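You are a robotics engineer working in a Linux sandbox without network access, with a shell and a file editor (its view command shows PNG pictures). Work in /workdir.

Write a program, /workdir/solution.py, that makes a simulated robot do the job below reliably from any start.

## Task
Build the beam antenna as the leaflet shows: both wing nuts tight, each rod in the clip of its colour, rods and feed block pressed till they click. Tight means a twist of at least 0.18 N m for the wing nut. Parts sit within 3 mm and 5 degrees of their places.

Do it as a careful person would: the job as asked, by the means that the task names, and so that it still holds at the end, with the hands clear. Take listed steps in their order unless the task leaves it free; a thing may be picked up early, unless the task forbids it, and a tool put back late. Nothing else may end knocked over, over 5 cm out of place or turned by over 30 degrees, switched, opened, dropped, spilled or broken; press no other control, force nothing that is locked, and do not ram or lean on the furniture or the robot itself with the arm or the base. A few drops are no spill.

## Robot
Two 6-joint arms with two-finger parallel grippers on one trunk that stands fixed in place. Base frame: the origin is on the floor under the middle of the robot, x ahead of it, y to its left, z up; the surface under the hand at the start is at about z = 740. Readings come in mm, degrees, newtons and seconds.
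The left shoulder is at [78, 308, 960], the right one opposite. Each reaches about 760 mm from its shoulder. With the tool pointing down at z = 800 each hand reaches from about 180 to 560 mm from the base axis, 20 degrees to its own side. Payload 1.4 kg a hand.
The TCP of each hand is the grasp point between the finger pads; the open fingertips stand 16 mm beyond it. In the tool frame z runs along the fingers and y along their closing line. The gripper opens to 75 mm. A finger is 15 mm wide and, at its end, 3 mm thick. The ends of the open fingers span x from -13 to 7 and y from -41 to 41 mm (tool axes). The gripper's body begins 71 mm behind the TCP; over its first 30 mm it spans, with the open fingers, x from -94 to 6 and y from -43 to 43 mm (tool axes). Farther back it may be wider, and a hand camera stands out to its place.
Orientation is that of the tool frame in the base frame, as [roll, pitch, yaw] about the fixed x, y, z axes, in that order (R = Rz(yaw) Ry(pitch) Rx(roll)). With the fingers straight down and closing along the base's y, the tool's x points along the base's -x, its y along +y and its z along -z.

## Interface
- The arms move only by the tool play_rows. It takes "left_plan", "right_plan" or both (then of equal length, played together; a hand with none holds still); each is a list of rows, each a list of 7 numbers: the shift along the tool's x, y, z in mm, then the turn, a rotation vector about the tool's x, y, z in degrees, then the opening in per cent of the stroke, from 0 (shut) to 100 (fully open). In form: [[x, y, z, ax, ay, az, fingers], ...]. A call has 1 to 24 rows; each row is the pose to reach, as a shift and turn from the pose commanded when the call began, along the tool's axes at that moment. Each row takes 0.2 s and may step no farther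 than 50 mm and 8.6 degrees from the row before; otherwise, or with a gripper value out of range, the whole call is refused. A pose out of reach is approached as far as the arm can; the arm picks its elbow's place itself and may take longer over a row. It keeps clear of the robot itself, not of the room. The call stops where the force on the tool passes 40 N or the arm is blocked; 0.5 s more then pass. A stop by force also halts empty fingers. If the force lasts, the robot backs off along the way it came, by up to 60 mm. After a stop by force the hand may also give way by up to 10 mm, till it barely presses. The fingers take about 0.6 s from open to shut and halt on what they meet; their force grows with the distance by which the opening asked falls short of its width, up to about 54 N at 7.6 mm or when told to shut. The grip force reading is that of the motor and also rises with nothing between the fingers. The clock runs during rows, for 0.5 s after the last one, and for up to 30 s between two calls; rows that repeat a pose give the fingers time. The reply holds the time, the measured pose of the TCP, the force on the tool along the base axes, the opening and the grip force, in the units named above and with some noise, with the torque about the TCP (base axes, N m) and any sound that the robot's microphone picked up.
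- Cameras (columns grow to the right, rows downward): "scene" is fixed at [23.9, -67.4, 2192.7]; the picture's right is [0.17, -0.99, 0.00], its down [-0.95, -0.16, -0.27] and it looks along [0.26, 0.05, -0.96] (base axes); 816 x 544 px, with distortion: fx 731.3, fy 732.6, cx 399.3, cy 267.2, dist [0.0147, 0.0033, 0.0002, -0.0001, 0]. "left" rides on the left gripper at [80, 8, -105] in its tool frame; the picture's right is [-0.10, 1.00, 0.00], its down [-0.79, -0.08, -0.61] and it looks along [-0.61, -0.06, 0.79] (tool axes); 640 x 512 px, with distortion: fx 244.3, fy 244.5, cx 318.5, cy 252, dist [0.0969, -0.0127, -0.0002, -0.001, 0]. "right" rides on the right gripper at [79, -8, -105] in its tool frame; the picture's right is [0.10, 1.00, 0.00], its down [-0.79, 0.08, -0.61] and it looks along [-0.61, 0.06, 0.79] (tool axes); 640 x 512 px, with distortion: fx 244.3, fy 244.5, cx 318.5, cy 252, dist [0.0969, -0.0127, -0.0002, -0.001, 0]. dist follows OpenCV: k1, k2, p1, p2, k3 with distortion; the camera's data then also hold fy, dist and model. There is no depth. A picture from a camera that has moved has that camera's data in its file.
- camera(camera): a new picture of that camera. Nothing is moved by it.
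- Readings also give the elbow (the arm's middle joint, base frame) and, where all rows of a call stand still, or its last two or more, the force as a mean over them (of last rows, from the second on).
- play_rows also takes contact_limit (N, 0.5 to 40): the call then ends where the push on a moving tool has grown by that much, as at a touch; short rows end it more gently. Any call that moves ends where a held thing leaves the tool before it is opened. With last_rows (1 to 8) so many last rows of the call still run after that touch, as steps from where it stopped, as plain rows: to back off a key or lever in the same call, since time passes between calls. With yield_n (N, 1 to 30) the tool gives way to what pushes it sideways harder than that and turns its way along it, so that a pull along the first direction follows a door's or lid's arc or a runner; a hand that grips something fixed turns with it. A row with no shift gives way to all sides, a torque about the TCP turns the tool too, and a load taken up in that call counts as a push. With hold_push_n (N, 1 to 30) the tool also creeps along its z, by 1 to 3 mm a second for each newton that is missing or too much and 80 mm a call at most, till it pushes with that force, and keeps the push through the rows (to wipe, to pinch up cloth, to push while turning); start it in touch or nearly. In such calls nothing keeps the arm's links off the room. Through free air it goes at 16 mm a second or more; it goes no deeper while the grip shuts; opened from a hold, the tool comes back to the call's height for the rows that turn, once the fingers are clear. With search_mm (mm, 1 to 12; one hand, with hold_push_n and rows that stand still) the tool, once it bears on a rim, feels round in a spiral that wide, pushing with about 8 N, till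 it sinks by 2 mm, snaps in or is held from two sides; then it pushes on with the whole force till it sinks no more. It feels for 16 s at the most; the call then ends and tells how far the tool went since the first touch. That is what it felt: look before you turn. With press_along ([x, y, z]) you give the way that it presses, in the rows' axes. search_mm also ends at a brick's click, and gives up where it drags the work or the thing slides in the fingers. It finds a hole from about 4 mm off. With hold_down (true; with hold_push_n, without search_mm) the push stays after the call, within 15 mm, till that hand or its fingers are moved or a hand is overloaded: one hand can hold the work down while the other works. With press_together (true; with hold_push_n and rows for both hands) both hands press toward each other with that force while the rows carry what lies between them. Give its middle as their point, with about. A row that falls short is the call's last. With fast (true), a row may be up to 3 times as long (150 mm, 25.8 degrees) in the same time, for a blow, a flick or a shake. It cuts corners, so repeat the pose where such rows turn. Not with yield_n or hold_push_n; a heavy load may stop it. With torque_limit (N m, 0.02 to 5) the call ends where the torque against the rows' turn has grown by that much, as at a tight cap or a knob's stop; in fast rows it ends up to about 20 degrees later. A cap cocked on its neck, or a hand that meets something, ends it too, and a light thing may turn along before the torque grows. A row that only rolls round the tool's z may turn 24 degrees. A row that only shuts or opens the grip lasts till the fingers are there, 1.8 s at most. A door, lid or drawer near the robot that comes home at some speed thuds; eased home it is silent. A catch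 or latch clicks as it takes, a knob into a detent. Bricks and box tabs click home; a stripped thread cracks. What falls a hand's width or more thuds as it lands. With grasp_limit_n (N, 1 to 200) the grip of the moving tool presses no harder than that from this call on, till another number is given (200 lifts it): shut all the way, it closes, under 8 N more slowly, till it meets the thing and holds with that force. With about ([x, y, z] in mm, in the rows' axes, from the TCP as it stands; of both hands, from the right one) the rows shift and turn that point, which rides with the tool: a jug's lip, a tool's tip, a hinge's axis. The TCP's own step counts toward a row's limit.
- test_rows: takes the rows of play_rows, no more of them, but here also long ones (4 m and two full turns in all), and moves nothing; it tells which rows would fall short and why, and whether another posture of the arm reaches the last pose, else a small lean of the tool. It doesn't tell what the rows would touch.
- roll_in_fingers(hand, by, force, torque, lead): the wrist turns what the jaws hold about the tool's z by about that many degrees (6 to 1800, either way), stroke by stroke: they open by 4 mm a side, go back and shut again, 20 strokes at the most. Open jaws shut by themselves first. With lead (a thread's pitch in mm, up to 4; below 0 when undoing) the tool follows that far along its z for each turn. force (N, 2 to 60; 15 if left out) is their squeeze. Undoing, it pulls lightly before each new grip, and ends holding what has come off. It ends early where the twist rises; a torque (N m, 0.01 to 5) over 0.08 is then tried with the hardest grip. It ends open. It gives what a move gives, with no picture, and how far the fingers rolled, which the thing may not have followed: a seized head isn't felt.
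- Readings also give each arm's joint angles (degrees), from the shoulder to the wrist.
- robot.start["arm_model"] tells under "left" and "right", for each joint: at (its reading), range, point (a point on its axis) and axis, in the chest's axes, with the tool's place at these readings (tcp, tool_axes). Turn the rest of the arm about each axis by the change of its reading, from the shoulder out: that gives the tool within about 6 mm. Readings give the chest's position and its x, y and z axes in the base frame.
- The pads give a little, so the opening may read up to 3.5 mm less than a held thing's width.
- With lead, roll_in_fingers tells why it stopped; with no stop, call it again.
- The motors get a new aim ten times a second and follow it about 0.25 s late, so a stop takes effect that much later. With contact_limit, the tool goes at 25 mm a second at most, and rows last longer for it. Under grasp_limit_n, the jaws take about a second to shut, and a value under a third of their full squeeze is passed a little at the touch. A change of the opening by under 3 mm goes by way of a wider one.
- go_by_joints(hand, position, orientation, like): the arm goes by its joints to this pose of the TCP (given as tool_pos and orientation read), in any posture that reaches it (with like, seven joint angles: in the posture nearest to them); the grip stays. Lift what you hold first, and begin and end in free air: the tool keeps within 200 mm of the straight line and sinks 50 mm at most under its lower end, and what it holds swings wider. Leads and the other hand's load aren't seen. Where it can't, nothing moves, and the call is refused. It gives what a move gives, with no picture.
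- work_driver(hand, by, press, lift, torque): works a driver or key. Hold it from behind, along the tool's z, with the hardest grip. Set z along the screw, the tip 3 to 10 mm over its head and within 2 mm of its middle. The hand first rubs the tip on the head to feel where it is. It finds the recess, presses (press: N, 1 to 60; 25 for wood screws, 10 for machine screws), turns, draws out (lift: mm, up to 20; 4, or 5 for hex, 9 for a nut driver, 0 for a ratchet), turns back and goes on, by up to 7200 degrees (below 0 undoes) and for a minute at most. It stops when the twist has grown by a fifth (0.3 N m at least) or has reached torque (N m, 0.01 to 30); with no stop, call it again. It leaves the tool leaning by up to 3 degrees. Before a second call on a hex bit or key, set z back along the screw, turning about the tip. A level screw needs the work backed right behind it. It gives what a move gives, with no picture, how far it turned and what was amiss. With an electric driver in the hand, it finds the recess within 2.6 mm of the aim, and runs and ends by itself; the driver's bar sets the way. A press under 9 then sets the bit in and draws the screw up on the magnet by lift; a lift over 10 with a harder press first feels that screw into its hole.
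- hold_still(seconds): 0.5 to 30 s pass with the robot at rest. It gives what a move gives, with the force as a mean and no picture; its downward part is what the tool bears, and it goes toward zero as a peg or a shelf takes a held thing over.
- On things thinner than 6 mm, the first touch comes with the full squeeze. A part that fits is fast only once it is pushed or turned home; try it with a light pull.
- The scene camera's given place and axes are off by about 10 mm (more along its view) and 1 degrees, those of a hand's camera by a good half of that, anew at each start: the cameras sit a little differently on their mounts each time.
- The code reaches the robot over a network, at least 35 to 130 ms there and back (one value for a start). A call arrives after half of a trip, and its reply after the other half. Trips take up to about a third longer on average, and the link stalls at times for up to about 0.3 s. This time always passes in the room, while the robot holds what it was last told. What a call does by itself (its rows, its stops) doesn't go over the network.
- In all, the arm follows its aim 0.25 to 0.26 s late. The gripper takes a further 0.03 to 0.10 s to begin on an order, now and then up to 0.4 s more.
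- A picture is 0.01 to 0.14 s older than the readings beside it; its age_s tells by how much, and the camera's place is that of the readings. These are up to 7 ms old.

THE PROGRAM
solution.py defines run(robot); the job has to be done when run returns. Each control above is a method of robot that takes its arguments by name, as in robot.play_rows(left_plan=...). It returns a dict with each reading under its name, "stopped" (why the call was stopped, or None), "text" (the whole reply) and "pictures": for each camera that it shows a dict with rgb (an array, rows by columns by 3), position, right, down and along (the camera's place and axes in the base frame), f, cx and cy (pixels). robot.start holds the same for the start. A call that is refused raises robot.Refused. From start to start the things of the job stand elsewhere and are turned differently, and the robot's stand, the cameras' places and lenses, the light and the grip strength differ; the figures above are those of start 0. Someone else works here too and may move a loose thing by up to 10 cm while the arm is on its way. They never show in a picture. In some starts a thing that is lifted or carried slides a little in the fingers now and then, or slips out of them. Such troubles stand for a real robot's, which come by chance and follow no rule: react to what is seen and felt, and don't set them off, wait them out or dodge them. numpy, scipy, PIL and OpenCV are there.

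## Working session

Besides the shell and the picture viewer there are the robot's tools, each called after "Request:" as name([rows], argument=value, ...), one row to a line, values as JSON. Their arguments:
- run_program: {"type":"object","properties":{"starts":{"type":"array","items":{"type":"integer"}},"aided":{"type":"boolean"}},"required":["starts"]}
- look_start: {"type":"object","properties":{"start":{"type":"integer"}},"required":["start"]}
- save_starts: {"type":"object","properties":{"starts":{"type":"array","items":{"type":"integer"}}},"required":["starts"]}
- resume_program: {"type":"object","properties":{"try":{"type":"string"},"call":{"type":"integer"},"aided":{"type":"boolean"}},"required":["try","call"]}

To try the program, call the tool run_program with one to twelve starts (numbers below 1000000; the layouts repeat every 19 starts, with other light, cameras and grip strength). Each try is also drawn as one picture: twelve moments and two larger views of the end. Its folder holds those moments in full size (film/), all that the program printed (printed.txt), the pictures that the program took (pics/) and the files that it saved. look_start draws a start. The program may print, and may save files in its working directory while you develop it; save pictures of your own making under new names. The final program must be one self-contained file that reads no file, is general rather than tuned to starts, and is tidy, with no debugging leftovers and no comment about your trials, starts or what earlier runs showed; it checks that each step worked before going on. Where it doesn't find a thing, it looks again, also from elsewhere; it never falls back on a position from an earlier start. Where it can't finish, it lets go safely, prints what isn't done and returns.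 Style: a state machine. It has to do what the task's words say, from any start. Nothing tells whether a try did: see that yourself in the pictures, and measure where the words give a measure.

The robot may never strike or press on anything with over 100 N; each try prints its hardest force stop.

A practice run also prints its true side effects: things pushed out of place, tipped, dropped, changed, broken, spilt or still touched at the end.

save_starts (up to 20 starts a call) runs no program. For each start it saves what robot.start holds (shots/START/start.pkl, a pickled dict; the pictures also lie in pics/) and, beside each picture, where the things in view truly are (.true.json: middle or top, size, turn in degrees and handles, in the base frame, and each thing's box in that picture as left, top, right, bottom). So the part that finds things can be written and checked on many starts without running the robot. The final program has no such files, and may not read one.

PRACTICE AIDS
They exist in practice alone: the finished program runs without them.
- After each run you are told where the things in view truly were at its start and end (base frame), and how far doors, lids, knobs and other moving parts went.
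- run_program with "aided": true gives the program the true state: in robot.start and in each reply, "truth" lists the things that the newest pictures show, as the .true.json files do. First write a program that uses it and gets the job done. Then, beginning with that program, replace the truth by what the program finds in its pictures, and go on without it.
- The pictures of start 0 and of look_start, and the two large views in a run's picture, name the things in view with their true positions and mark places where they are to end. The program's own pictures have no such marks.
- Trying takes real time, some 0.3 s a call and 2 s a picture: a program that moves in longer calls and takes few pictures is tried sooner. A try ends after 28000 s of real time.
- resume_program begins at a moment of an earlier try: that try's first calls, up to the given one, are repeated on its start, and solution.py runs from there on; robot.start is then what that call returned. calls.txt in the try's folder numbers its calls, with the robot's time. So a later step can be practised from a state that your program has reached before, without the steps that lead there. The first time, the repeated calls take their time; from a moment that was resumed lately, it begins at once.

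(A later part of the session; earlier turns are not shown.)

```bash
            if other is not arm:
                self.arm = other
                other.park()
        self.arm = arm

    def give_up(self, problem):
        self.problem = problem
        return State.FINISH

    def lose(self, name, near):
        """Forgets where a part is, but for the point near which it was last."""
        note("LOST", name, near)
        self.bench.loose.pop(name, None)
        self.hints[name], self.threading = np.array([*near[:2], MAT]), None
        return State.SEEK

    def scan(self, target, height, swing=0, second=False):
        """Takes a picture of a point with the nearer hand, or with the other one if it can."""
        arms = sorted(self.arms, key=lambda arm: norm(arm.base - target) - 60 * (arm is self.arm), reverse=second)
        for arm in arms:
            if (joints := arm.viewpoint(target, height, swing)) is not None and norm(arm.base - target) < 700 + 300 * (not second):
                self.use(arm)
                arm.transit(joints, 10)
                self.views = self.views[-17:] + [arm.look()]
                return

    def recognise_parts(self, area, least=None):
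        """Enters the missing parts that the latest pictures show. Gives the spots that deserve a closer look."""
        missing = [name for name in self.todo if name not in self.bench.loose]
        found, doubtful = find_parts(self.views, missing, self.bench, area)
        for name, seen in found.items():
            note("seen", name, seen.score, seen.margin, carry(seen.pose, shape_of(name).middle), angle(seen.pose[:3, 2], Z))
            if seen.sure or least and seen.score > least:
                self.bench.loose[name], self.doubts[name] = at_rest(name, seen.pose)
            else:
                self.hints[name] = seen.pose[:3, 3]
        return doubtful

    def follow(self, name, view, play=(0.5, 0.5, 0.1, 0.3, 0.3, 1)):
        """Finds a loose part anew near its known pose. Tells whether it is still there."""
        shape, pose, others = shape_of(name), self.bench.loose[name], self.bench.things(name)
        doubt = self.doubts[name] + spread(*play)
        near, found, remaining = refine(shape, pose, view, doubt, others)
        moved, score = search(shape, pose, view, 4 * doubt + spread(4, 4, 0.3, 1, 1, 6), others, 1 if found > 0.7 else 6)
        note("follow", name, found, score, difference(near, pose), difference(moved, pose))
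        if score > found + 0.08:
            near, found, remaining = refine(shape, moved, view, doubt + spread(2, 2, 0, 0, 0, 2), others)
        if found > 0.5:
            self.bench.loose[name], self.doubts[name] = near, remaining
        return found > 0.5

    def watch_load(self, view):
        """Measures how the part sits in the fingers. Gives how far it has slid, or raises Trouble if it is gone."""
        arm, shape, held = self.arm, shape_of(self.name), self.arm.load[1]
        view = arm.close_up(view)
        kept, found, _ = refine(shape, held, view, self.grip_doubt)
        slid, score = search(shape, held, view, spread(4, 0.4, 4, 0.7, 8, 0.7), starts=2 if found > 0.7 else 8)
        if score < 0.5:
            slid, score = max((slid, score), search(shape, held, view, spread(9, 1, 9, 4, 30, 4), starts=40), key=lambda r: r[1])
        note("load", found, score, arm.opening, difference(kept, held), difference(slid, held))
        if max(found, score) < 0.3 and arm.opening < max(1.5, self.plan.width - 4):
            arm.load = None
            raise Trouble(f"the {self.name} slipped out of the fingers")
        if score > max(found + 0.07, 0.45):
            kept, _, self.grip_doubt = refine(shape, slid, view, spread(2, 0.3, 2, 0.5, 4, 0.5))
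        arm.load = self.name, kept
        off = difference(kept @ shift(shape.middle), held @ shift(shape.middle))
        return norm(off[:3]) + norm(off[3:]) / 2

    def line_up(self, height, aside=(0, 0)):
        """Brings the held part to this height over its seat. Tells whether the grip still suits that."""
        arm = self.arm
        for attempt in range(4):
            if self.watch_load(arm.look()) > 4:
                return False
            held = arm.load[1]
            part = shift(*aside, height) @ self.bench.boom @ self.goal
            off = difference(part, arm.pose @ held)
            note("line up", off)
            if attempt == 3 or norm(off[:2]) < 0.45 + 0.15 * attempt and abs(off[2]) < 2 and norm(off[3:]) < 1.8:
                return True
            if norm(off[:3]) > 3 or norm(off[3:]) > 3:
                arm.slide(part @ inverse(held), 0.2)
            arm.settle(part @ inverse(held), 0.4, 4, held[:3, 3], 1.5)

    def offset(self, name, seat, view):
        """How far a picture shows a part to be from a pose in the boom's frame. None if it is not there."""
        shape, pose = shape_of(name), self.bench.boom @ seat
        others = [(shape_of(key), self.bench.boom @ place) for key, place in self.bench.mounted.items() if key != name]
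        seen, found = search(shape, pose, view, spread(0.7, 0.7, 3, 2, 2, 2), [(BOOM, self.bench.boom), *others], 4)
        note("offset", name, found, difference(seen, pose))
        return difference(seen, pose) if found > 0.45 else None

    # ------------------------------------------------------------------ states

    def locate(self):
        start, views = self.robot.start, []
        for camera, picture in start["pictures"].items():
            views.append(View(picture))
            if camera != "scene":
                hide_hand(views[-1], read_pose(start, camera), start[camera + "_grip_width"], 14)
        stand = find_stand(views)
        for arm in self.arms:
            arm.calibration = Calibration(arm.chain, stand, arm.mount)
            arm.study_fingers([start["pictures"][arm.side]], arm.opening)
            arm.look(start["pictures"][arm.side])
        for arm in sorted(self.arms, key=lambda arm: -arm.sign * start[arm.side + "_tool_pos"][1]):
            arm.jump(arm.parking)
        return State.SURVEY

    def survey(self):
        """Looks over the whole bench with both hands, which also teaches each where it truly is."""
        middle, swing = np.mean([arm.base[1] for arm in self.arms]), (0, 40, -40)[self.counts["survey"] % 3]
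        if not self.again("survey", 8):
            return self.give_up("a part could not be found")
        self.views = []
        for arm in self.arms:
            self.use(arm)
            rows = [y for y in (400, 240, 80, -80, -240, -400) if (y - middle) * arm.sign > 0][::arm.sign]
            for x, opening, row in ((-150, 45, rows), (70, 10, rows[::-1])):
                pictures = []
                for y in row:
                    if (joints := arm.viewpoint(np.array([x, y, MAT]), 885, swing)) is not None:
                        arm.transit(joints, opening)
                        pictures.append(arm.picture())
                        if y == row[-1] and self.counts["survey"] == 1:
                            arm.study_fingers(pictures, arm.opening)
                        self.views.append(arm.look(pictures[-1]))
        if not all(arm.calibration.sights for arm in self.arms):
            self.problem = "the work board could not be found"
            return State.SURVEY
        doubtful = self.recognise_parts(AREA)
        for name in self.todo:
            if name not in self.bench.loose and name not in self.hints and doubtful:
                self.hints[name] = doubtful.pop(0)
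        return State.SEEK

    def seek(self):
        """Looks closely where a missing part may be, then round that place, then everywhere."""
        missing = [name for name in self.todo if name not in self.bench.loose]
        hinted = [name for name in missing if name in self.hints]
        if not hinted:
            needed = missing and (missing[0] == self.todo[0] or self.counts["survey"] < 2)
            return State.SURVEY if needed else State.CHOOSE
        name, near = hinted[0], self.hints[hinted[0]]
        if not self.again(("seek", name), 12):
            return self.give_up(f"the {name} could not be found")
        area = np.clip([near[:2] - 150, near[:2] + 150], *AREA)
        for height, least, looks in (
                (865, None, [(0, 0, 0, False), (0, 0, 55, False)]),
                (865, None, [(-70, 70, 0, False), (70, 70, -30, False), (70, -70, 0, False), (-70, -70, 30, False)]),
                (835, 0.5, [(0, 0, -55, False), (0, 0, 20, False), (0, 0, 0, True)])):
            for x, y, swing, second in looks:
                target = (near if x else self.hints[name]) + [x, y, 0]
                self.scan(np.array([*np.clip(target[:2], *AREA), MAT]), height, swing, second)
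            self.recognise_parts(area, least)
            if name in self.bench.loose:
                break
        self.hints = {key: spot for key, spot in self.hints.items() if key != name and key not in self.bench.loose}
        return State.SEEK

    def choose(self):
        """Plans the next pick: the next part, or one that would get out of reach or is in the way."""
        bench, todo = self.bench, self.todo
        self.views = []
        if not todo:
            return State.FINISH if self.inspected else State.INSPECT
        if todo[0] not in bench.loose:
            return State.SEEK
        for k, name in enumerate(todo[1:], 1):
            if name in bench.loose and self.endangered(name, todo[0]) and self.counts["early", name] < 2:
                if self.take_on(Route(self.grasps[kind_of(name)], bench, name, todo[:k])):
                    return State.PICK
        if self.take_on(Route(self.grasps[kind_of(todo[0])], bench, todo[0])):
            return State.PICK
        ends = bench.loose[todo[0]], bench.boom @ seats(todo[0])[0]
        for name in sorted(bench.loose, key=lambda name: norm((bench.loose[name] - ends[0])[:3, 3]))[1:]:
            pose = bench.loose.pop(name)
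            helps = Route(self.grasps[kind_of(todo[0])], bench, todo[0]).pick().cost < np.inf
            bench.loose[name] = pose
            if helps and self.take_on(Route(self.grasps[kind_of(name)], bench, name, todo[:todo.index(name)], pose)):
                return State.PICK
        if self.again(("stuck", todo[0]), 2):
            return self.lose(todo[0], ends[0][:3, 3])
        return self.give_up(f"the {todo[0]} lies where no hand can get at it")

    def endangered(self, name, first):
        """Whether a part is hard to get at, or will be once another one is on the boom."""
        bench, grasps, pose = self.bench, self.grasps[kind_of(name)], self.bench.loose[name]
        if bench.mounted and norm((pose - bench.boom @ seats(first)[0])[:2, 3]) > 280:
            return False
        later = bench.obstacles(name, upcoming(bench, [first]))
        cost = np.inf if covered(name, pose, later) else grasps.gripping(pose, later).min()
        return cost > 2 or cost > 0.8 and cost > grasps.gripping(pose, bench.obstacles(name)).min() + 0.8

    def take_on(self, route):
        self.route, self.name, self.plan = route, route.name, route.pick(self.shunned[route.name])
        note("plan", self.name, self.plan.cost, self.plan.arm and self.plan.arm.side, self.plan.width, self.plan.opening, route.early, self.plan.arm and tilts(self.bench.loose[self.name] @ self.plan.before))
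        return self.plan.cost < np.inf

    def pick(self):
        arm, plan, name, bench = self.plan.arm, self.plan, self.name, self.bench
        if not self.again(("pick", name), 20):
            return self.give_up(f"the {name} could not be brought to its place")
        self.use(arm)
        planned, back = bench.loose[name], shift(0, 0, -BACK_OFF)
        arm.approach(planned @ plan.before @ back, plan.opening)
        if not self.follow(name, arm.look()):
            self.shunned[name].append(plan)
            return self.lose(name, planned[:3, 3])
        self.origin, goal = bench.loose[name], bench.loose[name] @ plan.before
        off = difference(goal, planned @ plan.before)
        if norm(off[:3]) > 4 or norm(off[3:]) > 8:
            return State.CHOOSE
        arm.slide(goal @ shift(0, 0, -12), 0.3, rest=0)
        arm.settle(goal @ shift(0, 0, -12), 1.5, 1, height=3)
        arm.slide(goal, 0.2, rest=0)
        off = arm.settle(goal, 1.0, 3, (0, 0, 12), 1.2)
        note("at grasp", off, arm.force)
        if norm(off[:3]) < 4:
            arm.grip(0, 4)
            if self.measure_grip(arm.look(learn=False)):
                del bench.loose[name]
                arm.rise()
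                return State.CARRY
        self.shunned[name].append(plan)
        arm.let_go(plan.opening)
        arm.back_off()
        return State.CHOOSE if self.follow(name, arm.look(), (2, 2, 0.5, 3, 3, 6)) else self.lose(name, planned[:3, 3])

    def measure_grip(self, view):
        """Finds how the part sits in the fingers that have just closed on it. Tells whether they hold it."""
        arm, plan, shape = self.arm, self.plan, shape_of(self.name)
        skew = angle(plan.before[:3, 1], plan.after[:3, 1])
        hide_hand(view, view.tool, arm.opening, 1)
        doubt = self.doubts[self.name] + spread(0.3, 0.5, 0.3, 1.5, 1, 1.5, axes=view.tool)
        doubt += spread(1, 0.5, 1, 4, 5, 4, axes=view.tool) * (skew / 15) ** 2
        starts = [view.tool @ aligned(inverse(view.tool) @ self.origin, plan.after, share)
                  for share in ((1, 0.7, 0.35, 0) if skew > 4 else (1,))]
        others = self.bench.things(self.name)
        pose, found, remaining = max((refine(shape, start, view, doubt, others) for start in starts), key=lambda r: r[1])
        moved, score = search(shape, pose, view, spread(3, 1, 3, 5, 10, 5, axes=view.tool), others, 1 if found > 0.65 else 12)
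        note("grip", arm.opening, found, score, difference(pose, self.origin), difference(moved, pose))
        if score > found + 0.1:
            pose, found, remaining = refine(shape, moved, view, 4 * doubt, others)
        if arm.opening < plan.width - 4 or found < 0.4:
            return False
        axes = np.kron(np.eye(2), view.tool[:3, :3])
        arm.load, self.grip_doubt = (self.name, inverse(view.tool) @ pose), axes.T @ remaining @ axes
        return True

    def carry(self):
        arm, name = self.arm, self.name
        self.watch_load(arm.look())
        held = arm.load[1]
        where = self.route.destination(arm, held, 0.4 + 0.6 * self.counts["put down", name])
        if where is None or not self.again(("carry", name), 14):
            self.shunned[name].append(self.plan)
            where = self.origin, False
        goal, mounting = where
        arm.transit(arm.solve(shift(0, 0, RISE + 4) @ goal @ inverse(held))[0])
        self.goal = inverse(self.bench.boom) @ goal if mounting else goal
        return State.PUT_DOWN if not mounting else State.START_NUT if kind_of(name) == "nut" else State.INSERT

    def put_down(self):
        arm, name = self.arm, self.name
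        if self.watch_load(arm.look()) > 4:
            return State.CARRY
        held = arm.load[1]
        tool = self.goal @ inverse(held)
        arm.slide(shift(0, 0, 6) @ tool, 0.25, rest=0)
        arm.slide(shift(0, 0, -1.5) @ tool, 0.1)
        note("put", difference(arm.pose, tool), arm.force)
        pose = arm.pose @ held
        arm.let_go(min(STROKE, max(arm.opening, 3) + SPARE_OPENING))
        self.counts["early" if self.route.early else "put down", name] += 1
        self.shunned[name] = self.shunned[name] if self.goal is self.origin else []
        ways = [way for _, _, way in other_ways(kind_of(name), pose)]
        self.bench.loose[name] = min(ways, key=lambda way: norm(rotvec(way @ inverse(pose))))
        self.doubts[name] = spread(2, 2, 0.2, 0.6, 0.6, 3)
        arm.back_off()
        return State.CHOOSE if self.follow(name, arm.look()) else self.lose(name, pose[:3, 3])

    def aside(self):
        """How far beside its seat to aim the part: not at all at first, then in a widening pattern."""
        attempt = self.counts["insert", self.name] - 1
        ahead = unit((self.goal[:3, 3] - self.arm.pose @ self.arm.calibration.mount[:, 3] @ np.eye(4)[:, :3]) * [1, 1, 0])
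        pattern = [(0, 0), (0, 0), (1, 0), (-1, 0), (0, 1), (0, -1), (2, 0), (-2, 0)][attempt % 8]
        return (pattern[0] * ahead + pattern[1] * cross(Z, ahead))[:2]

    def insert(self):
        arm, name, kind = self.arm, self.name, kind_of(self.name)
        if not self.again(("insert", name), 24):
            return self.give_up(f"the {name} would not go into its place")
        if not self.line_up(RIMS[kind] + 3.5, self.aside()):
            arm.rise(RISE - RIMS[kind])
            return State.CARRY
        held, arm.clicked = arm.load[1], False
        tool = self.bench.boom @ self.goal @ inverse(held)
        arm.slide(shift(*self.aside(), 0.5) @ tool, 0.07)
        off = difference(arm.pose @ held, tool @ held)
        note("down", off, arm.force, arm.clicked)
        if off[2] > 0.55 * RIMS[kind]:
            view = arm.look(learn=False)
            note("on rim", difference(arm.pose @ held, self.bench.boom @ self.goal))
            arm.slide(shift(0, 0, RIMS[kind] + 5) @ tool, 0.15, rest=2)
            return State.INSERT
        for force in (3,) if kind == "bracket" else (5, 9, 13, 17, 22):
            clicked = arm.clicked
            arm.press(shift(*off[:2], 0) @ tool, force, held[:3, 3])
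            note("press", force, difference(arm.pose @ held, tool @ held), arm.force, arm.clicked)
            if clicked or arm.clicked and force > 8:
                break
        arm.press(shift(*off[:2], 0) @ tool, 0, held[:3, 3])
        if kind != "bracket" and not arm.clicked:
            off = self.offset(name, self.goal, arm.look(learn=False))
            if off is not None and off[2] > 3.5:
                arm.slide(shift(0, 0, RIMS[kind] + 5) @ tool, 0.15, rest=2)
                return State.INSERT
        arm.let_go(arm.opening + SPARE_OPENING)
        self.bench.mount(name, self.goal)
        arm.back_off()
        off = self.offset(name, self.goal, arm.look())
        if off is not None and abs(off[2]) < 2 and (arm.clicked or kind == "bracket" or abs(off[2]) < 0.8):
            return State.CHOOSE
        if off is None and arm.clicked:
            return State.CHOOSE
        self.bench.mount(name, None)
        if off is None:
            return self.lose(name, self.goal[:3, 3])
        self.bench.loose[name], self.doubts[name] = nudge(self.bench.boom @ self.goal, off), spread(1, 1, 1, 2, 2, 2)
        return State.CHOOSE

    def start_nut(self):
        arm, name = self.arm, self.name
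        if not self.again(("insert", name), 24):
            return self.give_up(f"the {name} would not start on its stud")
        if not self.line_up(3.5, self.aside()):
            arm.rise(RISE - 3)
            return State.CARRY
        held = arm.load[1]
        seat = self.bench.boom @ self.goal
        tool, axis = seat @ inverse(held), seat[:3, 3]
        arm.slide(shift(*self.aside(), -3.5) @ tool, 0.07)
        note("on stud", difference(arm.pose @ held, seat), arm.force, arm.reply.get("heard"))
        run = max(20, stroke_length(arm, tool, axis, arm.opening + SPARE_OPENING, self.route.now))
        self.twist(shift(0, 0, -3) @ tool, axis, run)
        tool = turning(tool, [run], axis)[0]
        note("started", run, difference(arm.pose, tool), arm.force, arm.torque)
        travel = []
        for step in (4, -4, 0):
            arm.slide(shift(step, 0, -1) @ tool, 0.12, rest=0)
            travel.append((arm.pose @ held)[0, 3])
        note("tug", np.array(travel) - axis[0])
        if travel[0] - travel[1] > 5:
            arm.slide(shift(0, 0, RISE) @ tool, 0.2, rest=2)
            return State.CARRY
        self.bench.loose[name], self.threading = turning(seat, [run], axis)[0], name
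        arm.let_go(arm.opening + SPARE_OPENING)
        return State.TIGHTEN

    def twist(self, tool, axis, run):
        """Turns the held nut clockwise. Tells whether the twist rose before the end of the stroke."""
        path = self.arm.solve(turning(tool, np.r_[2, np.linspace(6, run - 3, run // 8 + 1), run], axis))
        try:
            self.arm.play(path + self.arm.lead(path), torque_limit=0.25)
        except Trouble:
            return True
        return False

    def wring(self, axis):
        """Turns the held nut on in small steps. Tells whether the twist became ample."""
        arm = self.arm
        for tool in turning(arm.pose, range(6, 55, 6), axis):
            joints = arm.solve(tool)
            if arm.chain.room(joints)[0] < -1:
                break
            arm.play([joints[0] + arm.lead(joints)[0]] * 3)
            twist = arm.torque[2] + cross(arm.pose[:3, 3] - axis, arm.force)[2] / 1000
            note("wring", twist, difference(arm.pose, tool), arm.force)
            if twist > AMPLE_TWIST:
                return True
        return False

    def best_stroke(self, nut):
        """The arm, grasp, and length of the next stroke."""
        grasps, obstacles, best = self.grasps["nut"], self.bench.obstacles(self.name), (0, None, None, 0)
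        costs = grasps.reach(nut[None])[:, 0]
        costs += grasps.crowding(nut, np.isfinite(costs).any(0) & (abs(grasps.angles) <= 50), obstacles, (RISE,))
        for a, k in np.argwhere(costs < 3.5):
            arm = self.arms[a]
            run = stroke_length(arm, nut @ grasps.poses[k], nut[:3, 3], grasps.widths[k] + SPARE_OPENING, obstacles)
            score = run * (1 if arm is self.arm else 0.7) * (1 - tilts(grasps.poses[k]) / 200) / (1 + 0.15 * costs[a, k])
            best = max(best, (score, arm, k, run), key=lambda option: option[0])
        return best[1:]

    def tighten(self):
        name, bench, grasps = self.name, self.bench, self.grasps["nut"]
        if not self.again(("stroke", name), 70):
            return self.give_up(f"the {name} would not get tight")
        arm, k, run = self.best_stroke(bench.loose[name])
        if arm is None:
            return self.give_up(f"no hand can turn the {name}")
        if norm((self.arm.pose - bench.loose[name])[:3, 3]) < 35:
            self.arm.rise(RISE - 4, 0.5)
        self.use(arm)
        grasp, opening = grasps.poses[k], grasps.widths[k] + SPARE_OPENING
        arm.transit(arm.solve(shift(0, 0, RISE - 4) @ bench.loose[name] @ grasp)[0], opening)
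        if not self.follow_nut(arm.look()):
            return self.lose(name, bench.loose[name][:3, 3])
        nut = bench.loose[name]
        tool, axis = nut @ grasp, nut[:3, 3]
        arm.slide(tool, 0.3, rest=0)
        off = arm.settle(tool, 1.3, 2, (0, 0, 12))
        arm.grip(0)
        note("stroke", arm.side, run, grasps.angles[k], arm.opening, off)
        tight = False
        if abs(arm.opening + 1 - grasps.widths[k]) < 3.5:
            before = arm.pose
            tight = self.twist(shift(0, 0, -0.7) @ tool, axis, run) and self.wring(axis)
            turned = (heading(before[:3, 1]) - heading(arm.pose[:3, 1]) + 30) % 360 - 30
            note("turned", turned, tight, arm.reply["stopped"], arm.force, arm.torque)
            bench.loose[name] = turning(nut, [turned], axis)[0]
        arm.let_go(opening)
        if not tight:
            return State.TIGHTEN
        arm.rise()
        if not self.follow_nut(arm.look()):
            return self.lose(name, axis)
        seat = inverse(bench.boom) @ bench.loose[name]
        if seat[2, 3] > NUT_SEAT + 2.2:
            self.problem = f"the {name} jams above its seat"
            return State.TIGHTEN if self.again(("jam", name), 2) else State.FINISH
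        bench.mount(name, seat)
        self.threading = None
        return State.CHOOSE

    def follow_nut(self, view):
        """Finds how high the nut sits on its stud and how it is turned. Tells whether it is there."""
        name, bench = self.name, self.bench
        nut = bench.loose[name]
        nut = shift(*carry(bench.boom, seats(name)[0][:3, 3])[:2], nut[2, 3]) @ turn(heading(nut[:3, 0]) * Z)
        for doubt, starts in ((6, 1), (50, 12)):
            seen, found = search(SHAPES["nut"], nut, view, spread(0.4, 0.4, 0.4, 0.3, 0.3, doubt), bench.things(name), starts)
            note("nut", found, seen[2, 3], difference(seen, nut))
            if found > 0.55:
                break
        if found > 0.45:
            bench.loose[name] = shift(*nut[:2, 3], seen[2, 3]) @ turn(heading(seen[:3, 0]) * Z)
        return found > 0.45

    def inspect(self):
        """Looks at every part once more, from two sides if need be."""
        for name, seat in sorted(self.bench.mounted.items(), key=lambda item: item[1][1, 3]):
            for swing in (None, 0, 50, -50):
                if swing is not None:
                    self.scan(seat[:3, 3], 880, swing)
                if self.views and norm((self.views[-1].tool - seat)[:2, 3]) < 130:
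                    off = self.offset(name, seat, self.views[-1])
                    if off is not None and norm(off[:3]) < 2.5 and norm(off[3:]) < 5:
                        break
            else:
                self.bench.mount(name, None)
                self.problem = f"the {name} is not in its place"
                return self.lose(name, seat[:3, 3])
        self.inspected = True
        return State.FINISH

    def recover(self):
        arm, name = self.arm, self.name
        if arm.load and arm.opening < self.plan.width - 4:
            arm.load = None
        if arm.load:
            arm.rise()
            return State.CARRY
        near = arm.pose[:3, 3]
        if arm.pose[2, 3] < 850:
            arm.grip(min(STROKE, max(arm.asked, arm.opening + SPARE_OPENING * (arm.asked < 1))))
            arm.back_off()
        if self.threading:
            return State.TIGHTEN
        if name in self.todo and name not in self.bench.loose and name not in self.hints:
            return self.lose(name, near)
        return State.CHOOSE if self.counts["survey"] else State.SURVEY

    def finish(self):
        if self.arm.load and self.again("put back", 1):
            arm, tool = self.arm, self.origin @ inverse(self.arm.load[1])
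            arm.approach(shift(0, 0, 8) @ tool)
            arm.slide(tool, 0.1)
            arm.let_go(arm.opening + SPARE_OPENING)
            arm.back_off()
        for arm in self.arms:
            arm.park()
        return State.DONE


def run(robot):
    Builder(robot).run()
EOF
cat > dev/drive.py <<'EOF'
"""runs the real state machine with logs and checkpoints"""
from exp import *
import resource
def install(R,stop=None):
    def log(*a):
        if a[0]=='STATE':
            st,b=a[1:]; R.log('==',st.name,b.name if st.name not in('CHOOSE','SEEK') else '',f'cpu {time.process_time():.0f}')
            if st.name in('CHOOSE','TIGHTEN','INSERT','START_NUT','SEEK','CARRY'): save(R,b,st)
            if R.truth and st.name in('CHOOSE','TIGHTEN','INSERT','SEEK') and b.name: R.log('   truth',*truth_of(R,b.name))
            if stop and stop(b,st): raise StopIteration
            return
        if a[0]=='look':
            v=a[-1]; a=a[:-1]; b=R.builder; keep(v,dict(n=R.n,name=b.name,load=b.arm.load,loose=dict(b.bench.loose),boom=b.bench.boom,mounted=dict(b.bench.mounted),opening=b.arm.opening))
        if a[0] in('TROUBLE','LOST'): R.events.append(f"{R.n}:{a[0][0]} {str(a[1])[:50]}")
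        R.log('  ',*a)
    LOG[0]=log; R.events=[]
def truth_of(R,name):
    k={'bracket':'bracket','feed':'feed'}.get(name,name.split()[0]); b=R.origin
    return [((np.array(t['centre'])-b).tolist(),t['yaw'],t['tilt']) for t in R.truth if k in t['name']]
def save(R,b,st):
    tabs={k:(g.places,g.table) for k,g in b.grasps.items()}; r=b.route; views=b.views; d=None
    for g in b.grasps.values(): g.places=g.table=None
    for a in b.arms: a.robot=None; a.reply={k:v for k,v in a.reply.items() if k not in('pictures','truth')}
    b.robot=None; b.views=[]; b.route=r and (r.name,r.early,r.away_from)
    os.makedirs('cp',exist_ok=True); pickle.dump((b,st),open(f'cp/{R.n}.pkl','wb'))
    for k,g in b.grasps.items(): g.places,g.table=tabs[k]
    for a in b.arms: a.robot=R
    b.robot=R; b.route=r; b.views=views
def load_cp(path,R=None):
    b,st=pickle.load(open(path,'rb')); b.robot=R
    for a in b.arms: a.robot=R
    if b.route and b.route[0] in b.todo:
        n,early,away=b.route; b.route=Route(b.grasps[kind_of(n)],b.bench,n,b.todo[:b.todo.index(n)] if early else (),away)
    else: b.route=None
    return b,st
def driver(resume=None,stop=None):
    def run(robot):
        R=Rec(robot); install(R,stop); s=int(os.getcwd().split('start')[-1]); st=State.LOCATE
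        from truth import layout
        R.origin=layout(s)[1]; R.events=[]
        try:
            if resume: b,st=load_cp(f'/workdir/runs/{resume[0]}/cp/{resume[1]}.pkl',R); R.n=resume[1]
            else: b=Builder(R)
            R.builder=b; b.run(st)
        except StopIteration: print('stopped')
        except Exception: R.log(traceback.format_exc()); print(traceback.format_exc()[-400:])
        R.save(); print('cpu',round(time.process_time()),'MB',resource.getrusage(0).ru_maxrss//1024,*R.events[:6],sep=' ')
    return run
EOF
cat > solution.py <<'EOF'
import sys; sys.path.insert(0,'/workdir/dev')
from drive import driver
run=driver()
EOF
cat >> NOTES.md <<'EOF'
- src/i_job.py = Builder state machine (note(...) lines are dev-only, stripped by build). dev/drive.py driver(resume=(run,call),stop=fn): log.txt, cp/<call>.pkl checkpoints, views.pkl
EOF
cd dev; python -c "from drive import *"; python t8.py 0 5 2>&1 | tail -3
```

```text
0 22 13 
5 13 1 
```

Request:
run_program(starts=[0,3,5], aided=true)

```text
start 0: the program ran to its end; ended at 1736 s after 1277 calls; force stops 0; side effects: none; picture: runs/024_start0/film.png
truly, at the start (base frame, mm): mast bracket middle [349.0, -61.0, 758.0], turned 78.0 degrees; black antenna rod middle [350.0, 131.0, 768.0], turned 112.0 degrees; white antenna rod middle [565.0, -177.0, 768.0], turned 167.0 degrees; brown antenna rod middle [536.0, 197.0, 764.0], turned 5.0 degrees; red antenna rod middle [492.0, -386.0, 764.0], turned -18.0 degrees; orange antenna rod middle [305.0, 249.0, 764.0], turned 140.0 degrees; yellow antenna rod middle [593.0, -388.0, 764.0], turned 168.0 degrees; green antenna rod middle [547.0, 352.0, 764.0], turned -104.0 degrees; blue antenna rod middle [382.0, -430.0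, 764.0], turned -177.0 degrees; purple feed block middle [369.0, -215.0, 767.0], turned 140.0 degrees; wing nut middle [532.0, 28.0, 762.0], turned 104.0 degrees; wing nut middle [389.0, -168.0, 762.0], turned 59.0 degrees; teal t-shirt middle [379.0, 585.0, 778.0], its own corners (two of the hem, then the upper outer ends) [[388.0, 707.0, 746.0], [369.0, 559.0, 745.0], [436.0, 579.0, 745.0], [403.0, 623.0, 750.0]], the middle of its top edge [405.0, 628.0, 770.0], 18% lying open; laundry basket middle [375.0, 590.0, 780.0], turned -90.0 degrees; antenna boom middle [460.0, -30.0, 782.0], turned -90.0 degrees; beam antenna work board middle [435.0, -30.0, 759.0], turned -90.0 degrees
truly, at the end (base frame, mm): mast bracket middle [460.0, 161.0, 792.0], turned 90.0 degrees; black antenna rod middle [460.0, 88.0, 799.0], turned 90.0 degrees; white antenna rod middle [460.0, 36.0, 803.0], turned 90.0 degrees; brown antenna rod middle [460.0, -6.0, 799.0], turned 90.0 degrees; red antenna rod middle [460.0, -50.0, 799.0], turned -90.0 degrees; orange antenna rod middle [459.0, -96.0, 799.0], turned 90.0 degrees; yellow antenna rod middle [459.0, -144.0, 799.0], turned -90.0 degrees; green antenna rod middle [459.0, -194.0, 799.0], turned -90.0 degrees; blue antenna rod middle [459.0, -246.0, 799.0], turned -90.0 degrees; purple feed block middle [460.0, 36.0, 828.0], turned 90.0 degrees; wing nut middle [460.0, 132.0, 801.0], turned 94.0 degrees; wing nut middle [461.0, 190.0, 801.0], turned 110.0 degrees; teal t-shirt middle [379.0, 585.0, 778.0], its own corners (two of the hem, then the upper outer ends) [[388.0, 707.0, 746.0], [369.0, 559.0, 745.0], [436.0, 579.0, 745.0], [403.0, 623.0, 750.0]], the middle of its top edge [405.0, 628.0, 770.0], 18% lying open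; laundry basket middle [375.0, 590.0, 780.0], turned -90.0 degrees; folded teal t-shirt middle [638.0, 519.0, 771.0], turned -89.0 degrees; folded teal t-shirt middle [635.0, 522.0, 750.0], turned -91.0 degrees
The antenna is built.
cpu 100 MB 194 398:L white

start 3: the program ran to its end; ended at 491 s after 269 calls; force stops 0; side effects: none; picture: runs/024_start3/film.png
truly, at the start (base frame, mm): mast bracket middle [382.0, -5.0, 758.0], turned 64.0 degrees; black antenna rod middle [400.0, 258.0, 768.0], turned 0.0 degrees; white antenna rod middle [627.0, -375.0, 756.0], turned 144.0 degrees; brown antenna rod middle [559.0, 118.0, 764.0], turned -172.0 degrees; red antenna rod middle [356.0, -522.0, 754.0], turned 13.0 degrees; orange antenna rod middle [334.0, 234.0, 765.0], turned 25.0 degrees; yellow antenna rod middle [303.0, -344.0, 764.0], turned -174.0 degrees; green antenna rod middle [518.0, 281.0, 764.0], turned -118.0 degrees; blue antenna rod middle [401.0, -284.0, 764.0], turned -4.0 degrees; purple feed block middle [359.0, -401.0, 767.0], turned -123.0 degrees; wing nut middle [233.0, -329.0, 750.0], turned -115.0 degrees; wing nut middle [401.0, 95.0, 762.0], turned -47.0 degrees; antenna boom middle [460.0, -80.0, 782.0], turned -90.0 degrees; beam antenna work board middle [435.0, -80.0, 759.0], turned -90.0 degrees
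truly, at the end (base frame, mm): mast bracket middle [461.0, 111.0, 792.0], turned 90.0 degrees; black antenna rod middle [400.0, 258.0, 768.0], turned 0.0 degrees; white antenna rod middle [627.0, -375.0, 756.0], turned 144.0 degrees; brown antenna rod middle [559.0, 118.0, 764.0], turned -172.0 degrees; red antenna rod middle [356.0, -523.0, 753.0], turned 13.0 degrees; orange antenna rod middle [334.0, 234.0, 765.0], turned 25.0 degrees; yellow antenna rod middle [303.0, -344.0, 764.0], turned -174.0 degrees; green antenna rod middle [518.0, 281.0, 764.0], turned -118.0 degrees; blue antenna rod middle [401.0, -284.0, 764.0], turned -4.0 degrees; purple feed block middle [359.0, -401.0, 767.0], turned -123.0 degrees; wing nut middle [233.0, -329.0, 750.0], turned -115.0 degrees; wing nut middle [461.0, 140.0, 801.0], turned 93.0 degrees; teal t-shirt middle [379.0, 535.0, 778.0], its own corners (two of the hem, then the upper outer ends) [[388.0, 657.0, 746.0], [369.0, 509.0, 745.0], [436.0, 529.0, 745.0], [403.0, 573.0, 750.0]], the middle of its top edge [405.0, 578.0, 770.0], 18% lying open; laundry basket middle [375.0, 540.0, 780.0], turned -90.0 degrees; folded teal t-shirt middle [638.0, 469.0, 771.0], turned -89.0 degrees; folded teal t-shirt middle [635.0, 472.0, 750.0], turned -91.0 degrees
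Not done: nut 2, black, white, feed, brown, red, orange, yellow, green, blue. Last problem: the nut 2 could not be brought to its place.
cpu 53 MB 191 44:T the left arm stopped: stopped in row 10 (left hand 46:L bracket 229:T the right arm stopped: out of reach 231:T the right arm stopped: out of reach 233:T the right arm stopped: out of reach 235:T the right arm stopped: out of reach

start 5: the program ran to its end; ended at 1655 s after 1062 calls; force stops 0; side effects: none; picture: runs/024_start5/film.png
truly, at the start (base frame, mm): mast bracket middle [305.0, 102.0, 758.0], turned 139.0 degrees; black antenna rod middle [580.0, 237.0, 764.0], turned -180.0 degrees; white antenna rod middle [356.0, -390.0, 768.0], turned -174.0 degrees; brown antenna rod middle [516.0, 320.0, 764.0], turned -4.0 degrees; red antenna rod middle [453.0, -386.0, 764.0], turned -8.0 degrees; orange antenna rod middle [347.0, 267.0, 764.0], turned -71.0 degrees; yellow antenna rod middle [613.0, -256.0, 762.0], turned 114.0 degrees; green antenna rod middle [470.0, 358.0, 768.0], turned 0.0 degrees; blue antenna rod middle [273.0, -219.0, 764.0], turned 174.0 degrees; purple feed block middle [244.0, -347.0, 755.0], turned 133.0 degrees; wing nut middle [524.0, -124.0, 762.0], turned 13.0 degrees; wing nut middle [403.0, 96.0, 762.0], turned 151.0 degrees; antenna boom middle [460.0, 20.0, 782.0], turned -90.0 degrees; beam antenna work board middle [435.0, 20.0, 759.0], turned -90.0 degrees
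truly, at the end (base frame, mm): black antenna rod middle [461.0, 135.0, 799.0], turned 90.0 degrees; white antenna rod middle [460.0, 83.0, 803.0], turned -90.0 degrees; brown antenna rod middle [460.0, 41.0, 799.0], turned 90.0 degrees; red antenna rod middle [460.0, -3.0, 799.0], turned 90.0 degrees; orange antenna rod middle [460.0, -49.0, 799.0], turned -91.0 degrees; yellow antenna rod middle [622.0, -277.0, 756.0], turned -74.0 degrees; blue antenna rod middle [273.0, -219.0, 764.0], turned 174.0 degrees; purple feed block middle [460.0, 83.0, 828.0], turned 90.0 degrees; teal t-shirt middle [379.0, 635.0, 778.0], its own corners (two of the hem, then the upper outer ends) [[388.0, 757.0, 746.0], [369.0, 609.0, 745.0], [436.0, 629.0, 745.0], [403.0, 673.0, 750.0]], the middle of its top edge [405.0, 678.0, 770.0], 18% lying open; laundry basket middle [375.0, 640.0, 780.0], turned -90.0 degrees
Not done: yellow, green, blue. Last problem: the yellow could not be brought to its place.
cpu 124 MB 231 456:L feed 457:T the right arm stopped: out of reach 466:T the right arm stopped: out of reach 472:L feed 473:T the right arm stopped: out of reach 482:T the right arm stopped: out of reach
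```

```bash
cd /workdir; grep -v " look \| line up \| load " runs/024_start0/log.txt | awk '/== TIGHTEN/{n++} {print}' | sed 's/  */ /g' | cut -c1-170 | sed -n '14,75p'
```

```text
[27 43.6] seen yellow 0.49 0.05 [ 123.17 -359.93 773.47] 78.61
[27 43.6] == SEEK cpu 29
[31 71.4] seen yellow 0.73 0.2 [ 133.17 -358.06 763.12] 0.36
[31 71.4] == SEEK cpu 31
[31 71.4] == CHOOSE cpu 31
[31 71.4] plan bracket 0.0 left 18.5 30.5 False 0.0
[31 71.4] == PICK bracket cpu 31
[35 83.9] follow bracket 0.8 0.78 [-0.24 -0.11 -0.02 -0.05 0.03 0.05] [-0.22 -0.09 -0.12 -0.54 0.23 -0.16]
[40 90.3] at grasp [ 0.34 1.45 -0.54 -0.11 -0.04 -0.2 ] [ 2. -0.5 1.2]
[42 91.9] grip 17.5 0.75 0.74 [-0.37 -1.01 -0.03 0.09 -0.15 0.02] [ 0.01 0.13 0.03 -0.94 -0.06 -0.44]
[43 93.9] == CARRY bracket cpu 31
[44 93.9] destination -0.4 True [ 0.11 189.02 785.71]
[45 97.3] == INSERT bracket cpu 32
[45 97.3] truth ([1.0, 188.0, 817.0], 90.0, 1)
[53 106.3] down [-1.07 0.46 9.79 -0.08 0.19 0.02] [1.4 0.6 5.8] False
[54 106.3] on rim [-2.12 0.3 11.47 -0.03 0.4 -0.06]
[55 108.0] == INSERT bracket cpu 32
[55 108.0] truth ([-3.0, 189.0, 803.0], 90.0, 0)
[73 127.4] down [ 0.3 0.63 -0.64 0.29 0.11 0.27] [1.2 1.2 1.9] False
[74 128.5] press 3 [ 0.56 0.94 -0.45 0.1 0.11 0.24] [ 1.7 -1. 1.9] False
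[78 133.0] offset bracket 0.72 [-0.2 0.03 0.28 0.08 0.22 0.11]
[78 133.0] == CHOOSE cpu 35
[78 133.0] truth ([-1.0, 189.0, 792.0], 90.0, 0)
[78 133.0] plan nut 1 0.37 left 31.6 43.6 False 30.0
[78 133.0] == PICK nut 1 cpu 35
[81 138.8] follow nut 1 0.62 0.63 [-0.78 0.27 -0.06 -0.07 -0.03 0.4 ] [-0.87 0.31 0.07 -0.54 -0.87 1.42]
[84 143.1] at grasp [-0.21 0.34 0.38 -0.08 -0.17 0.02] [-1. 0.8 -0.3]
[86 144.7] grip 30.8 0.71 0.72 [-0.01 0.41 -0.2 -0.09 -0.05 0.04] [-0.7 0.48 0.54 -0.7 -1.03 -0.66]
[87 146.6] == CARRY nut 1 cpu 36
[88 146.6] destination -0.22 True [ -0.41 218. 797.23]
[89 150.9] == START_NUT nut 1 cpu 36
[97 159.3] on stud [-0.47 0.76 -1.08 0.34 0.22 0.1 ] [-0.5 -0.3 3.2] None
[98 162.1] started 70 [ 0.31 1.23 -1.18 0.2 0.19 0.33] [-2.4 0.2 0. ] [ 0.07 -0.01 0.03]
[101 165.6] tug [ 0.93 -0.32 0.31]
[102 166.9] == TIGHTEN nut 1 cpu 37
[102 166.9] truth ([72.0, 58.0, 762.0], 104.0, 0) ([-1.0, 217.0, 806.0], -25.0, 0)
[106 176.2] nut 0.78 796.83 [ 0. -0.76 -0.19 0.02 -0.02 0.22]
[108 179.1] stroke left 200 0 30.8 [ 0.3 -0.61 0.81 -0.1 -0.3 -0.1 ]
[110 185.8] turned 199.05 False None [ 3.3 1.5 -0.9] [-0.17 -0.08 0.09]
[111 187.0] == TIGHTEN nut 1 cpu 37
[111 187.0] truth ([72.0, 58.0, 762.0], 104.0, 0) ([1.0, 220.0, 806.0], 137.0, 0)
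[115 196.2] nut 0.74 796.13 [ 0.08 -0.51 -0.12 0.02 -0.02 0.53]
[117 199.2] stroke left 180 0 30.8 [ 0.79 0.6 0.03 -0.18 -0.12 0.18]
[119 205.3] turned 178.84 False None [ 0.9 -1. 1.4] [-0.11 0.02 0.03]
[120 206.7] == TIGHTEN nut 1 cpu 37
[120 206.7] truth ([72.0, 58.0, 762.0], 104.0, 0) ([1.0, 220.0, 805.0], -42.0, 0)
[124 215.9] nut 0.74 795.38 [-0.02 -0.53 -0.23 0.02 -0.02 0.23]
[126 218.8] stroke left 180 0 30.8 [ 0.62 -0.12 -0.59 0.05 -0.35 0.03]
[128 224.9] turned 179.79 False None [ 1.8 -0.2 0.2] [ 0.05 -0.02 0.01]
[129 226.3] == TIGHTEN nut 1 cpu 38
[129 226.3] truth ([72.0, 58.0, 762.0], 104.0, 0) ([1.0, 220.0, 805.0], 138.0, 0)
[133 235.5] nut 0.76 794.71 [ 0.03 -0.51 -0.15 -0. 0.02 0.23]
[136 239.5] stroke left 180 0 30.8 [-0.11 -0.71 1.99 0.02 -0.11 -0.31]
[138 245.7] turned 179.99 False None [ 0.7 -0.6 0.5] [-0.2 0.01 0.03]
[139 247.0] == TIGHTEN nut 1 cpu 38
[139 247.0] truth ([72.0, 58.0, 762.0], 104.0, 0) ([1.0, 220.0, 804.0], -41.0, 0)
[143 256.6] nut 0.76 794.05 [ 0.09 -0.58 -0.14 0.03 0.01 0.07]
[145 259.9] stroke left 180 0 30.8 [ 0.51 0.2 0.6 -0.24 -0.34 0.09]
[147 266.0] turned 179.64 False None [1.2 0. 0.5] [-0.17 -0.06 0.05]
[148 267.6] == TIGHTEN nut 1 cpu 38
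[148 267.6] truth ([72.0, 58.0, 762.0], 104.0, 0) ([1.0, 220.0, 804.0], 140.0, 0)
[152 276.7] nut 0.77 793.42 [ 0.13 -0.56 -0.1 -0.02 -0. 0.98]
```

```bash
cd /workdir; grep -h "== PICK\|== INSERT\|down \|on rim\|offset\|LOST\| tug \|wring\|== PUT" runs/024_start0/log.txt | sed 's/  */ /g; s/\[ /[/g' | cut -c1-130 | tail -n +8 | head -120
```

```text
[78 133.0] == PICK nut 1 cpu 35
[101 165.6] tug [0.93 -0.32 0.31]
[211 401.7] wring 0.23 [-0.1 0.72 0.16 0.01 0.24 3.3 ] [-0.9 -0.3 0.5]
[212 403.0] wring 0.33 [0.03 0.85 0.21 0.14 0.04 3.87] [-0.6 -1. 0.3]
[213 404.1] wring 0.41 [0.41 0.68 0.1 0.16 0.37 4.37] [-0.8 -0.1 0.2]
[214 405.3] wring 0.49 [0.37 0.65 0. 0.12 0.15 4.95] [-1.6 0.7 1. ]
[217 408.6] == PICK nut 2 cpu 40
[246 445.5] tug [1.07 0.27 0.04]
[359 686.6] wring 0.28 [-0.24 0.54 -0.3 -0.01 0.26 3.61] [-1.3 0.2 -0.4]
[360 687.7] wring 0.4 [-0.08 0.63 -0.18 0.08 0.18 4.4 ] [0.1 -0.4 1. ]
[361 688.9] wring 0.45 [0.1 0.46 -0.28 0.03 0.17 4.79] [-1. -0.9 1. ]
[364 692.0] == PICK black cpu 45
[378 711.7] == INSERT black cpu 46
[389 722.9] down [1.75 -0.28 -0.43 -0.26 -0.41 0.07] [-1.5 1.5 2.3] True
[394 728.6] offset black 0.82 [0.28 -0.08 0.75 -0.13 -0.26 0.01]
[394 728.6] == PICK white cpu 46
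[398 739.9] LOST white [104.77 -146.92 752. ]
[402 747.3] == PICK white cpu 48
[415 766.8] == INSERT white cpu 49
[435 788.7] down [-2.86 -0.65 8.48 0.01 0.16 0.2 ] [0.1 0.4 6.4] False
[436 788.7] on rim [-2.43 -1.48 9.15 -0.02 0.14 0.17]
[437 790.4] == INSERT white cpu 50
[457 812.0] down [-0.59 -2.16 8.08 -0.5 -0.45 0.1 ] [-0.5 1.1 6.2] False
[458 812.0] on rim [-0.82 -2.17 9.22 -0.5 -0.61 0.28]
[459 813.7] == INSERT white cpu 52
[477 832.4] down [-0.01 0.15 3.24 0. -0.49 0.34] [0. 0.2 1. ] False
[483 839.2] offset white 0.69 [0.52 0.24 1.1 0.19 -0.62 0.38]
[483 839.2] == PICK feed cpu 54
[497 859.8] == INSERT feed cpu 55
[516 879.4] down [-2.02 -0.43 6.77 0.11 -0.16 0.23] [0.6 -1.3 2.8] False
[517 879.4] on rim [-1.75 -0.84 7.6 0.17 -0.14 0.27]
[518 881.1] == INSERT feed cpu 56
[534 897.0] down [0.6 0.33 2.12 0.37 -0.39 -0.13] [0.5 0.5 0.6] False
[540 903.8] offset feed 0.84 [0.62 -0.26 0.85 -0.22 0.42 0.08]
[540 903.8] == PICK brown cpu 57
[551 926.9] == INSERT brown cpu 58
[569 944.9] down [0.27 0.11 0.95 -0.14 0.3 -0.08] [0.8 -0.1 2.5] False
[575 951.7] offset brown 0.81 [0.68 -0.21 0.2 -0.09 0.25 0.09]
[575 951.7] == PICK red cpu 59
[590 978.3] == INSERT red cpu 59
[609 998.4] down [-2.21 -1.32 7.53 -0.27 0.14 0.21] [-0.9 0.6 7.3] False
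[610 998.4] on rim [-1.96 -1.44 8.39 -0.43 0.12 0.06]
[611 1000.1] == INSERT red cpu 60
[629 1018.5] down [-1.96 -1.39 7.68 -0.27 0.35 0.13] [0.1 0.1 7.3] False
[630 1018.5] on rim [-2.19 -1.35 8.39 -0.4 0.39 0.18]
[631 1020.1] == INSERT red cpu 62
[649 1038.3] down [-0.04 -0.18 1.26 0.23 -0.27 0.25] [0.4 -0.3 1.6] False
[655 1045.2] offset red 0.79 [0.33 0.23 0.76 0.83 -0.17 0.24]
[655 1045.2] == PICK orange cpu 63
[668 1067.6] == INSERT orange cpu 63
[676 1076.2] down [0.44 -0.1 1.45 -0.14 -0.03 0.07] [-0.4 -0.6 2.2] False
[682 1083.0] offset orange 0.8 [0.65 0.12 0.85 0.5 -0.02 0.03]
[682 1083.0] == PICK yellow cpu 64
[695 1107.3] == INSERT yellow cpu 64
[709 1121.9] down [-1.19 0.07 0.33 0.13 -0.02 0.19] [0.1 -0.2 1.3] True
[714 1127.5] offset yellow 0.75 [-0.12 0.16 0.57 0.29 0.01 0.13]
[714 1127.5] == PICK green cpu 67
[727 1153.4] == PUT_DOWN green cpu 67
[733 1159.6] == PICK green cpu 67
[748 1184.8] == INSERT green cpu 68
[759 1196.1] down [-3.43 -1.06 7.09 0.1 0.24 0.01] [-1. 0.2 4.8] False
[760 1196.1] on rim [-3.69 -1.26 8.45 0.09 0.32 -0.02]
[761 1197.8] == INSERT green cpu 69
[778 1214.7] down [-2.43 -0.41 7.15 0.04 0.49 -0.16] [2.5 -0.4 8. ] False
[779 1214.7] on rim [-3.27 -0.9 8.15 -0.08 0.63 -0.12]
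[780 1216.4] == INSERT green cpu 70
[798 1234.3] down [-1.71 0.01 7.17 0.29 0.6 -0.17] [1.7 0.8 7.3] False
[799 1234.3] on rim [-2.66 -0.73 7.99 0.12 0.81 -0.12]
[800 1236.0] == INSERT green cpu 71
[817 1252.6] down [-4.48 0.17 7.18 0.17 0.67 -0.03] [1.3 0.2 8. ] False
[818 1252.6] on rim [-4.86 -0.92 7.9 0.1 0.91 -0.11]
[819 1254.2] == INSERT green cpu 71
[833 1267.8] down [-4.7 0.18 6.76 -0.17 0.78 0.27] [0.8 0.3 6.4] False
[834 1267.8] on rim [-5.35 0.09 7.91 -0.14 0.95 0.24]
[835 1269.5] == INSERT green cpu 72
[853 1287.7] down [-2.26 -1.83 7.1 0.04 0.09 -0.08] [1.4 0.1 6.6] False
[854 1287.7] on rim [-3.15 -2.3 7.86 -0.06 0.28 -0.04]
[855 1289.4] == INSERT green cpu 73
[873 1307.7] down [-1.23 -0.3 6.75 -0.11 0.48 0.3 ] [-0.5 0.7 4.6] False
[874 1307.7] on rim [-2.52 -0.79 7.83 -0.2 0.68 0.27]
[875 1309.4] == INSERT green cpu 74
[877 1311.6] down [-5.54 -1.25 6.88 -0.14 0.34 0.15] [1. 0.6 6.3] False
[878 1311.6] on rim [-6.44 -0.92 7.85 -0.15 0.6 0.14]
[879 1313.5] == INSERT green cpu 75
[897 1331.7] down [-2.95 -1.56 6.77 0.08 0.49 -0.08] [1.4 -0.4 6.5] False
[898 1331.7] on rim [-4.14 -1.61 7.92 0.04 0.76 -0.02]
[899 1333.5] == INSERT green cpu 76
[917 1351.7] down [-3.59 -1.22 7.05 0.08 0.69 -0.15] [1.7 -0.7 7.4] False
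[918 1351.7] on rim [-4.35 -1.55 7.88 0.11 0.93 -0.08]
[919 1353.4] == INSERT green cpu 77
[932 1366.8] down [-1.72 -0.4 6.82 0.02 0.34 -0.04] [1.9 1.4 5.4] False
[933 1366.8] on rim [-2.67 -0.96 7.84 -0.03 0.61 -0.02]
[934 1368.5] == INSERT green cpu 77
[941 1375.7] down [-4.29 -1.62 6.86 -0.23 0.4 0.01] [0.6 0.8 6.6] False
[942 1375.7] on rim [-4.98 -2.02 7.93 -0.2 0.57 0.02]
[943 1377.7] == INSERT green cpu 78
[956 1391.1] down [-2.76 0.79 6.8 -0.12 0.38 0.54] [1.8 0.2 6. ] False
[957 1391.1] on rim [-3.64 0.2 7.82 -0.14 0.63 0.44]
[958 1392.8] == INSERT green cpu 79
[967 1401.4] down [0.32 1.33 0.74 0.09 -0.29 0.15] [-0.8 -0.9 1. ] False
[973 1408.2] offset green 0.74 [0.59 -0.22 0.07 -1.08 -0.33 0.07]
[973 1408.2] == PICK blue cpu 80
[987 1430.4] == INSERT blue cpu 81
[1000 1444.0] down [-1.61 0.38 7.24 -0.09 0.4 0.06] [0.6 -0.1 5.9] False
[1001 1444.0] on rim [-2.39 -0.08 7.91 -0.17 0.46 0.01]
[1002 1445.7] == INSERT blue cpu 82
[1020 1464.1] down [-4.11 -0.45 6.95 0.04 0.76 -0.06] [1.2 -0.2 6.9] False
[1021 1464.1] on rim [-5.06 -0.96 7.83 0.03 0.9 -0.1 ]
[1022 1466.0] == INSERT blue cpu 83
[1038 1482.3] down [-3.94 -0.11 6.86 -0.14 0.64 0.42] [-0.8 -1. 6.8] False
[1039 1482.3] on rim [-4.76 -0.26 7.75 -0.16 0.78 0.4 ]
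[1040 1484.2] == INSERT blue cpu 84
[1056 1500.0] down [-4.06 0.2 6.89 -0.35 0.48 0.23] [1.6 0.1 7.7] False
[1057 1500.0] on rim [-5.06 0.13 7.68 -0.35 0.71 0.27]
[1058 1502.0] == INSERT blue cpu 85
[1076 1520.3] down [-3.57 1.14 6.67 -0.39 0.66 0.34] [0.6 0. 6.7] False
[1077 1520.3] on rim [-3.99 0.46 7.64 -0.41 0.76 0.28]
[1078 1522.2] == INSERT blue cpu 86
[1096 1540.6] down [-2.45 -1.58 6.97 -0.22 0.28 -0.01] [1.2 -1.4 6.5] False
[1097 1540.6] on rim [-3.16 -1.57 7.69 -0.2 0.46 0.02]
```

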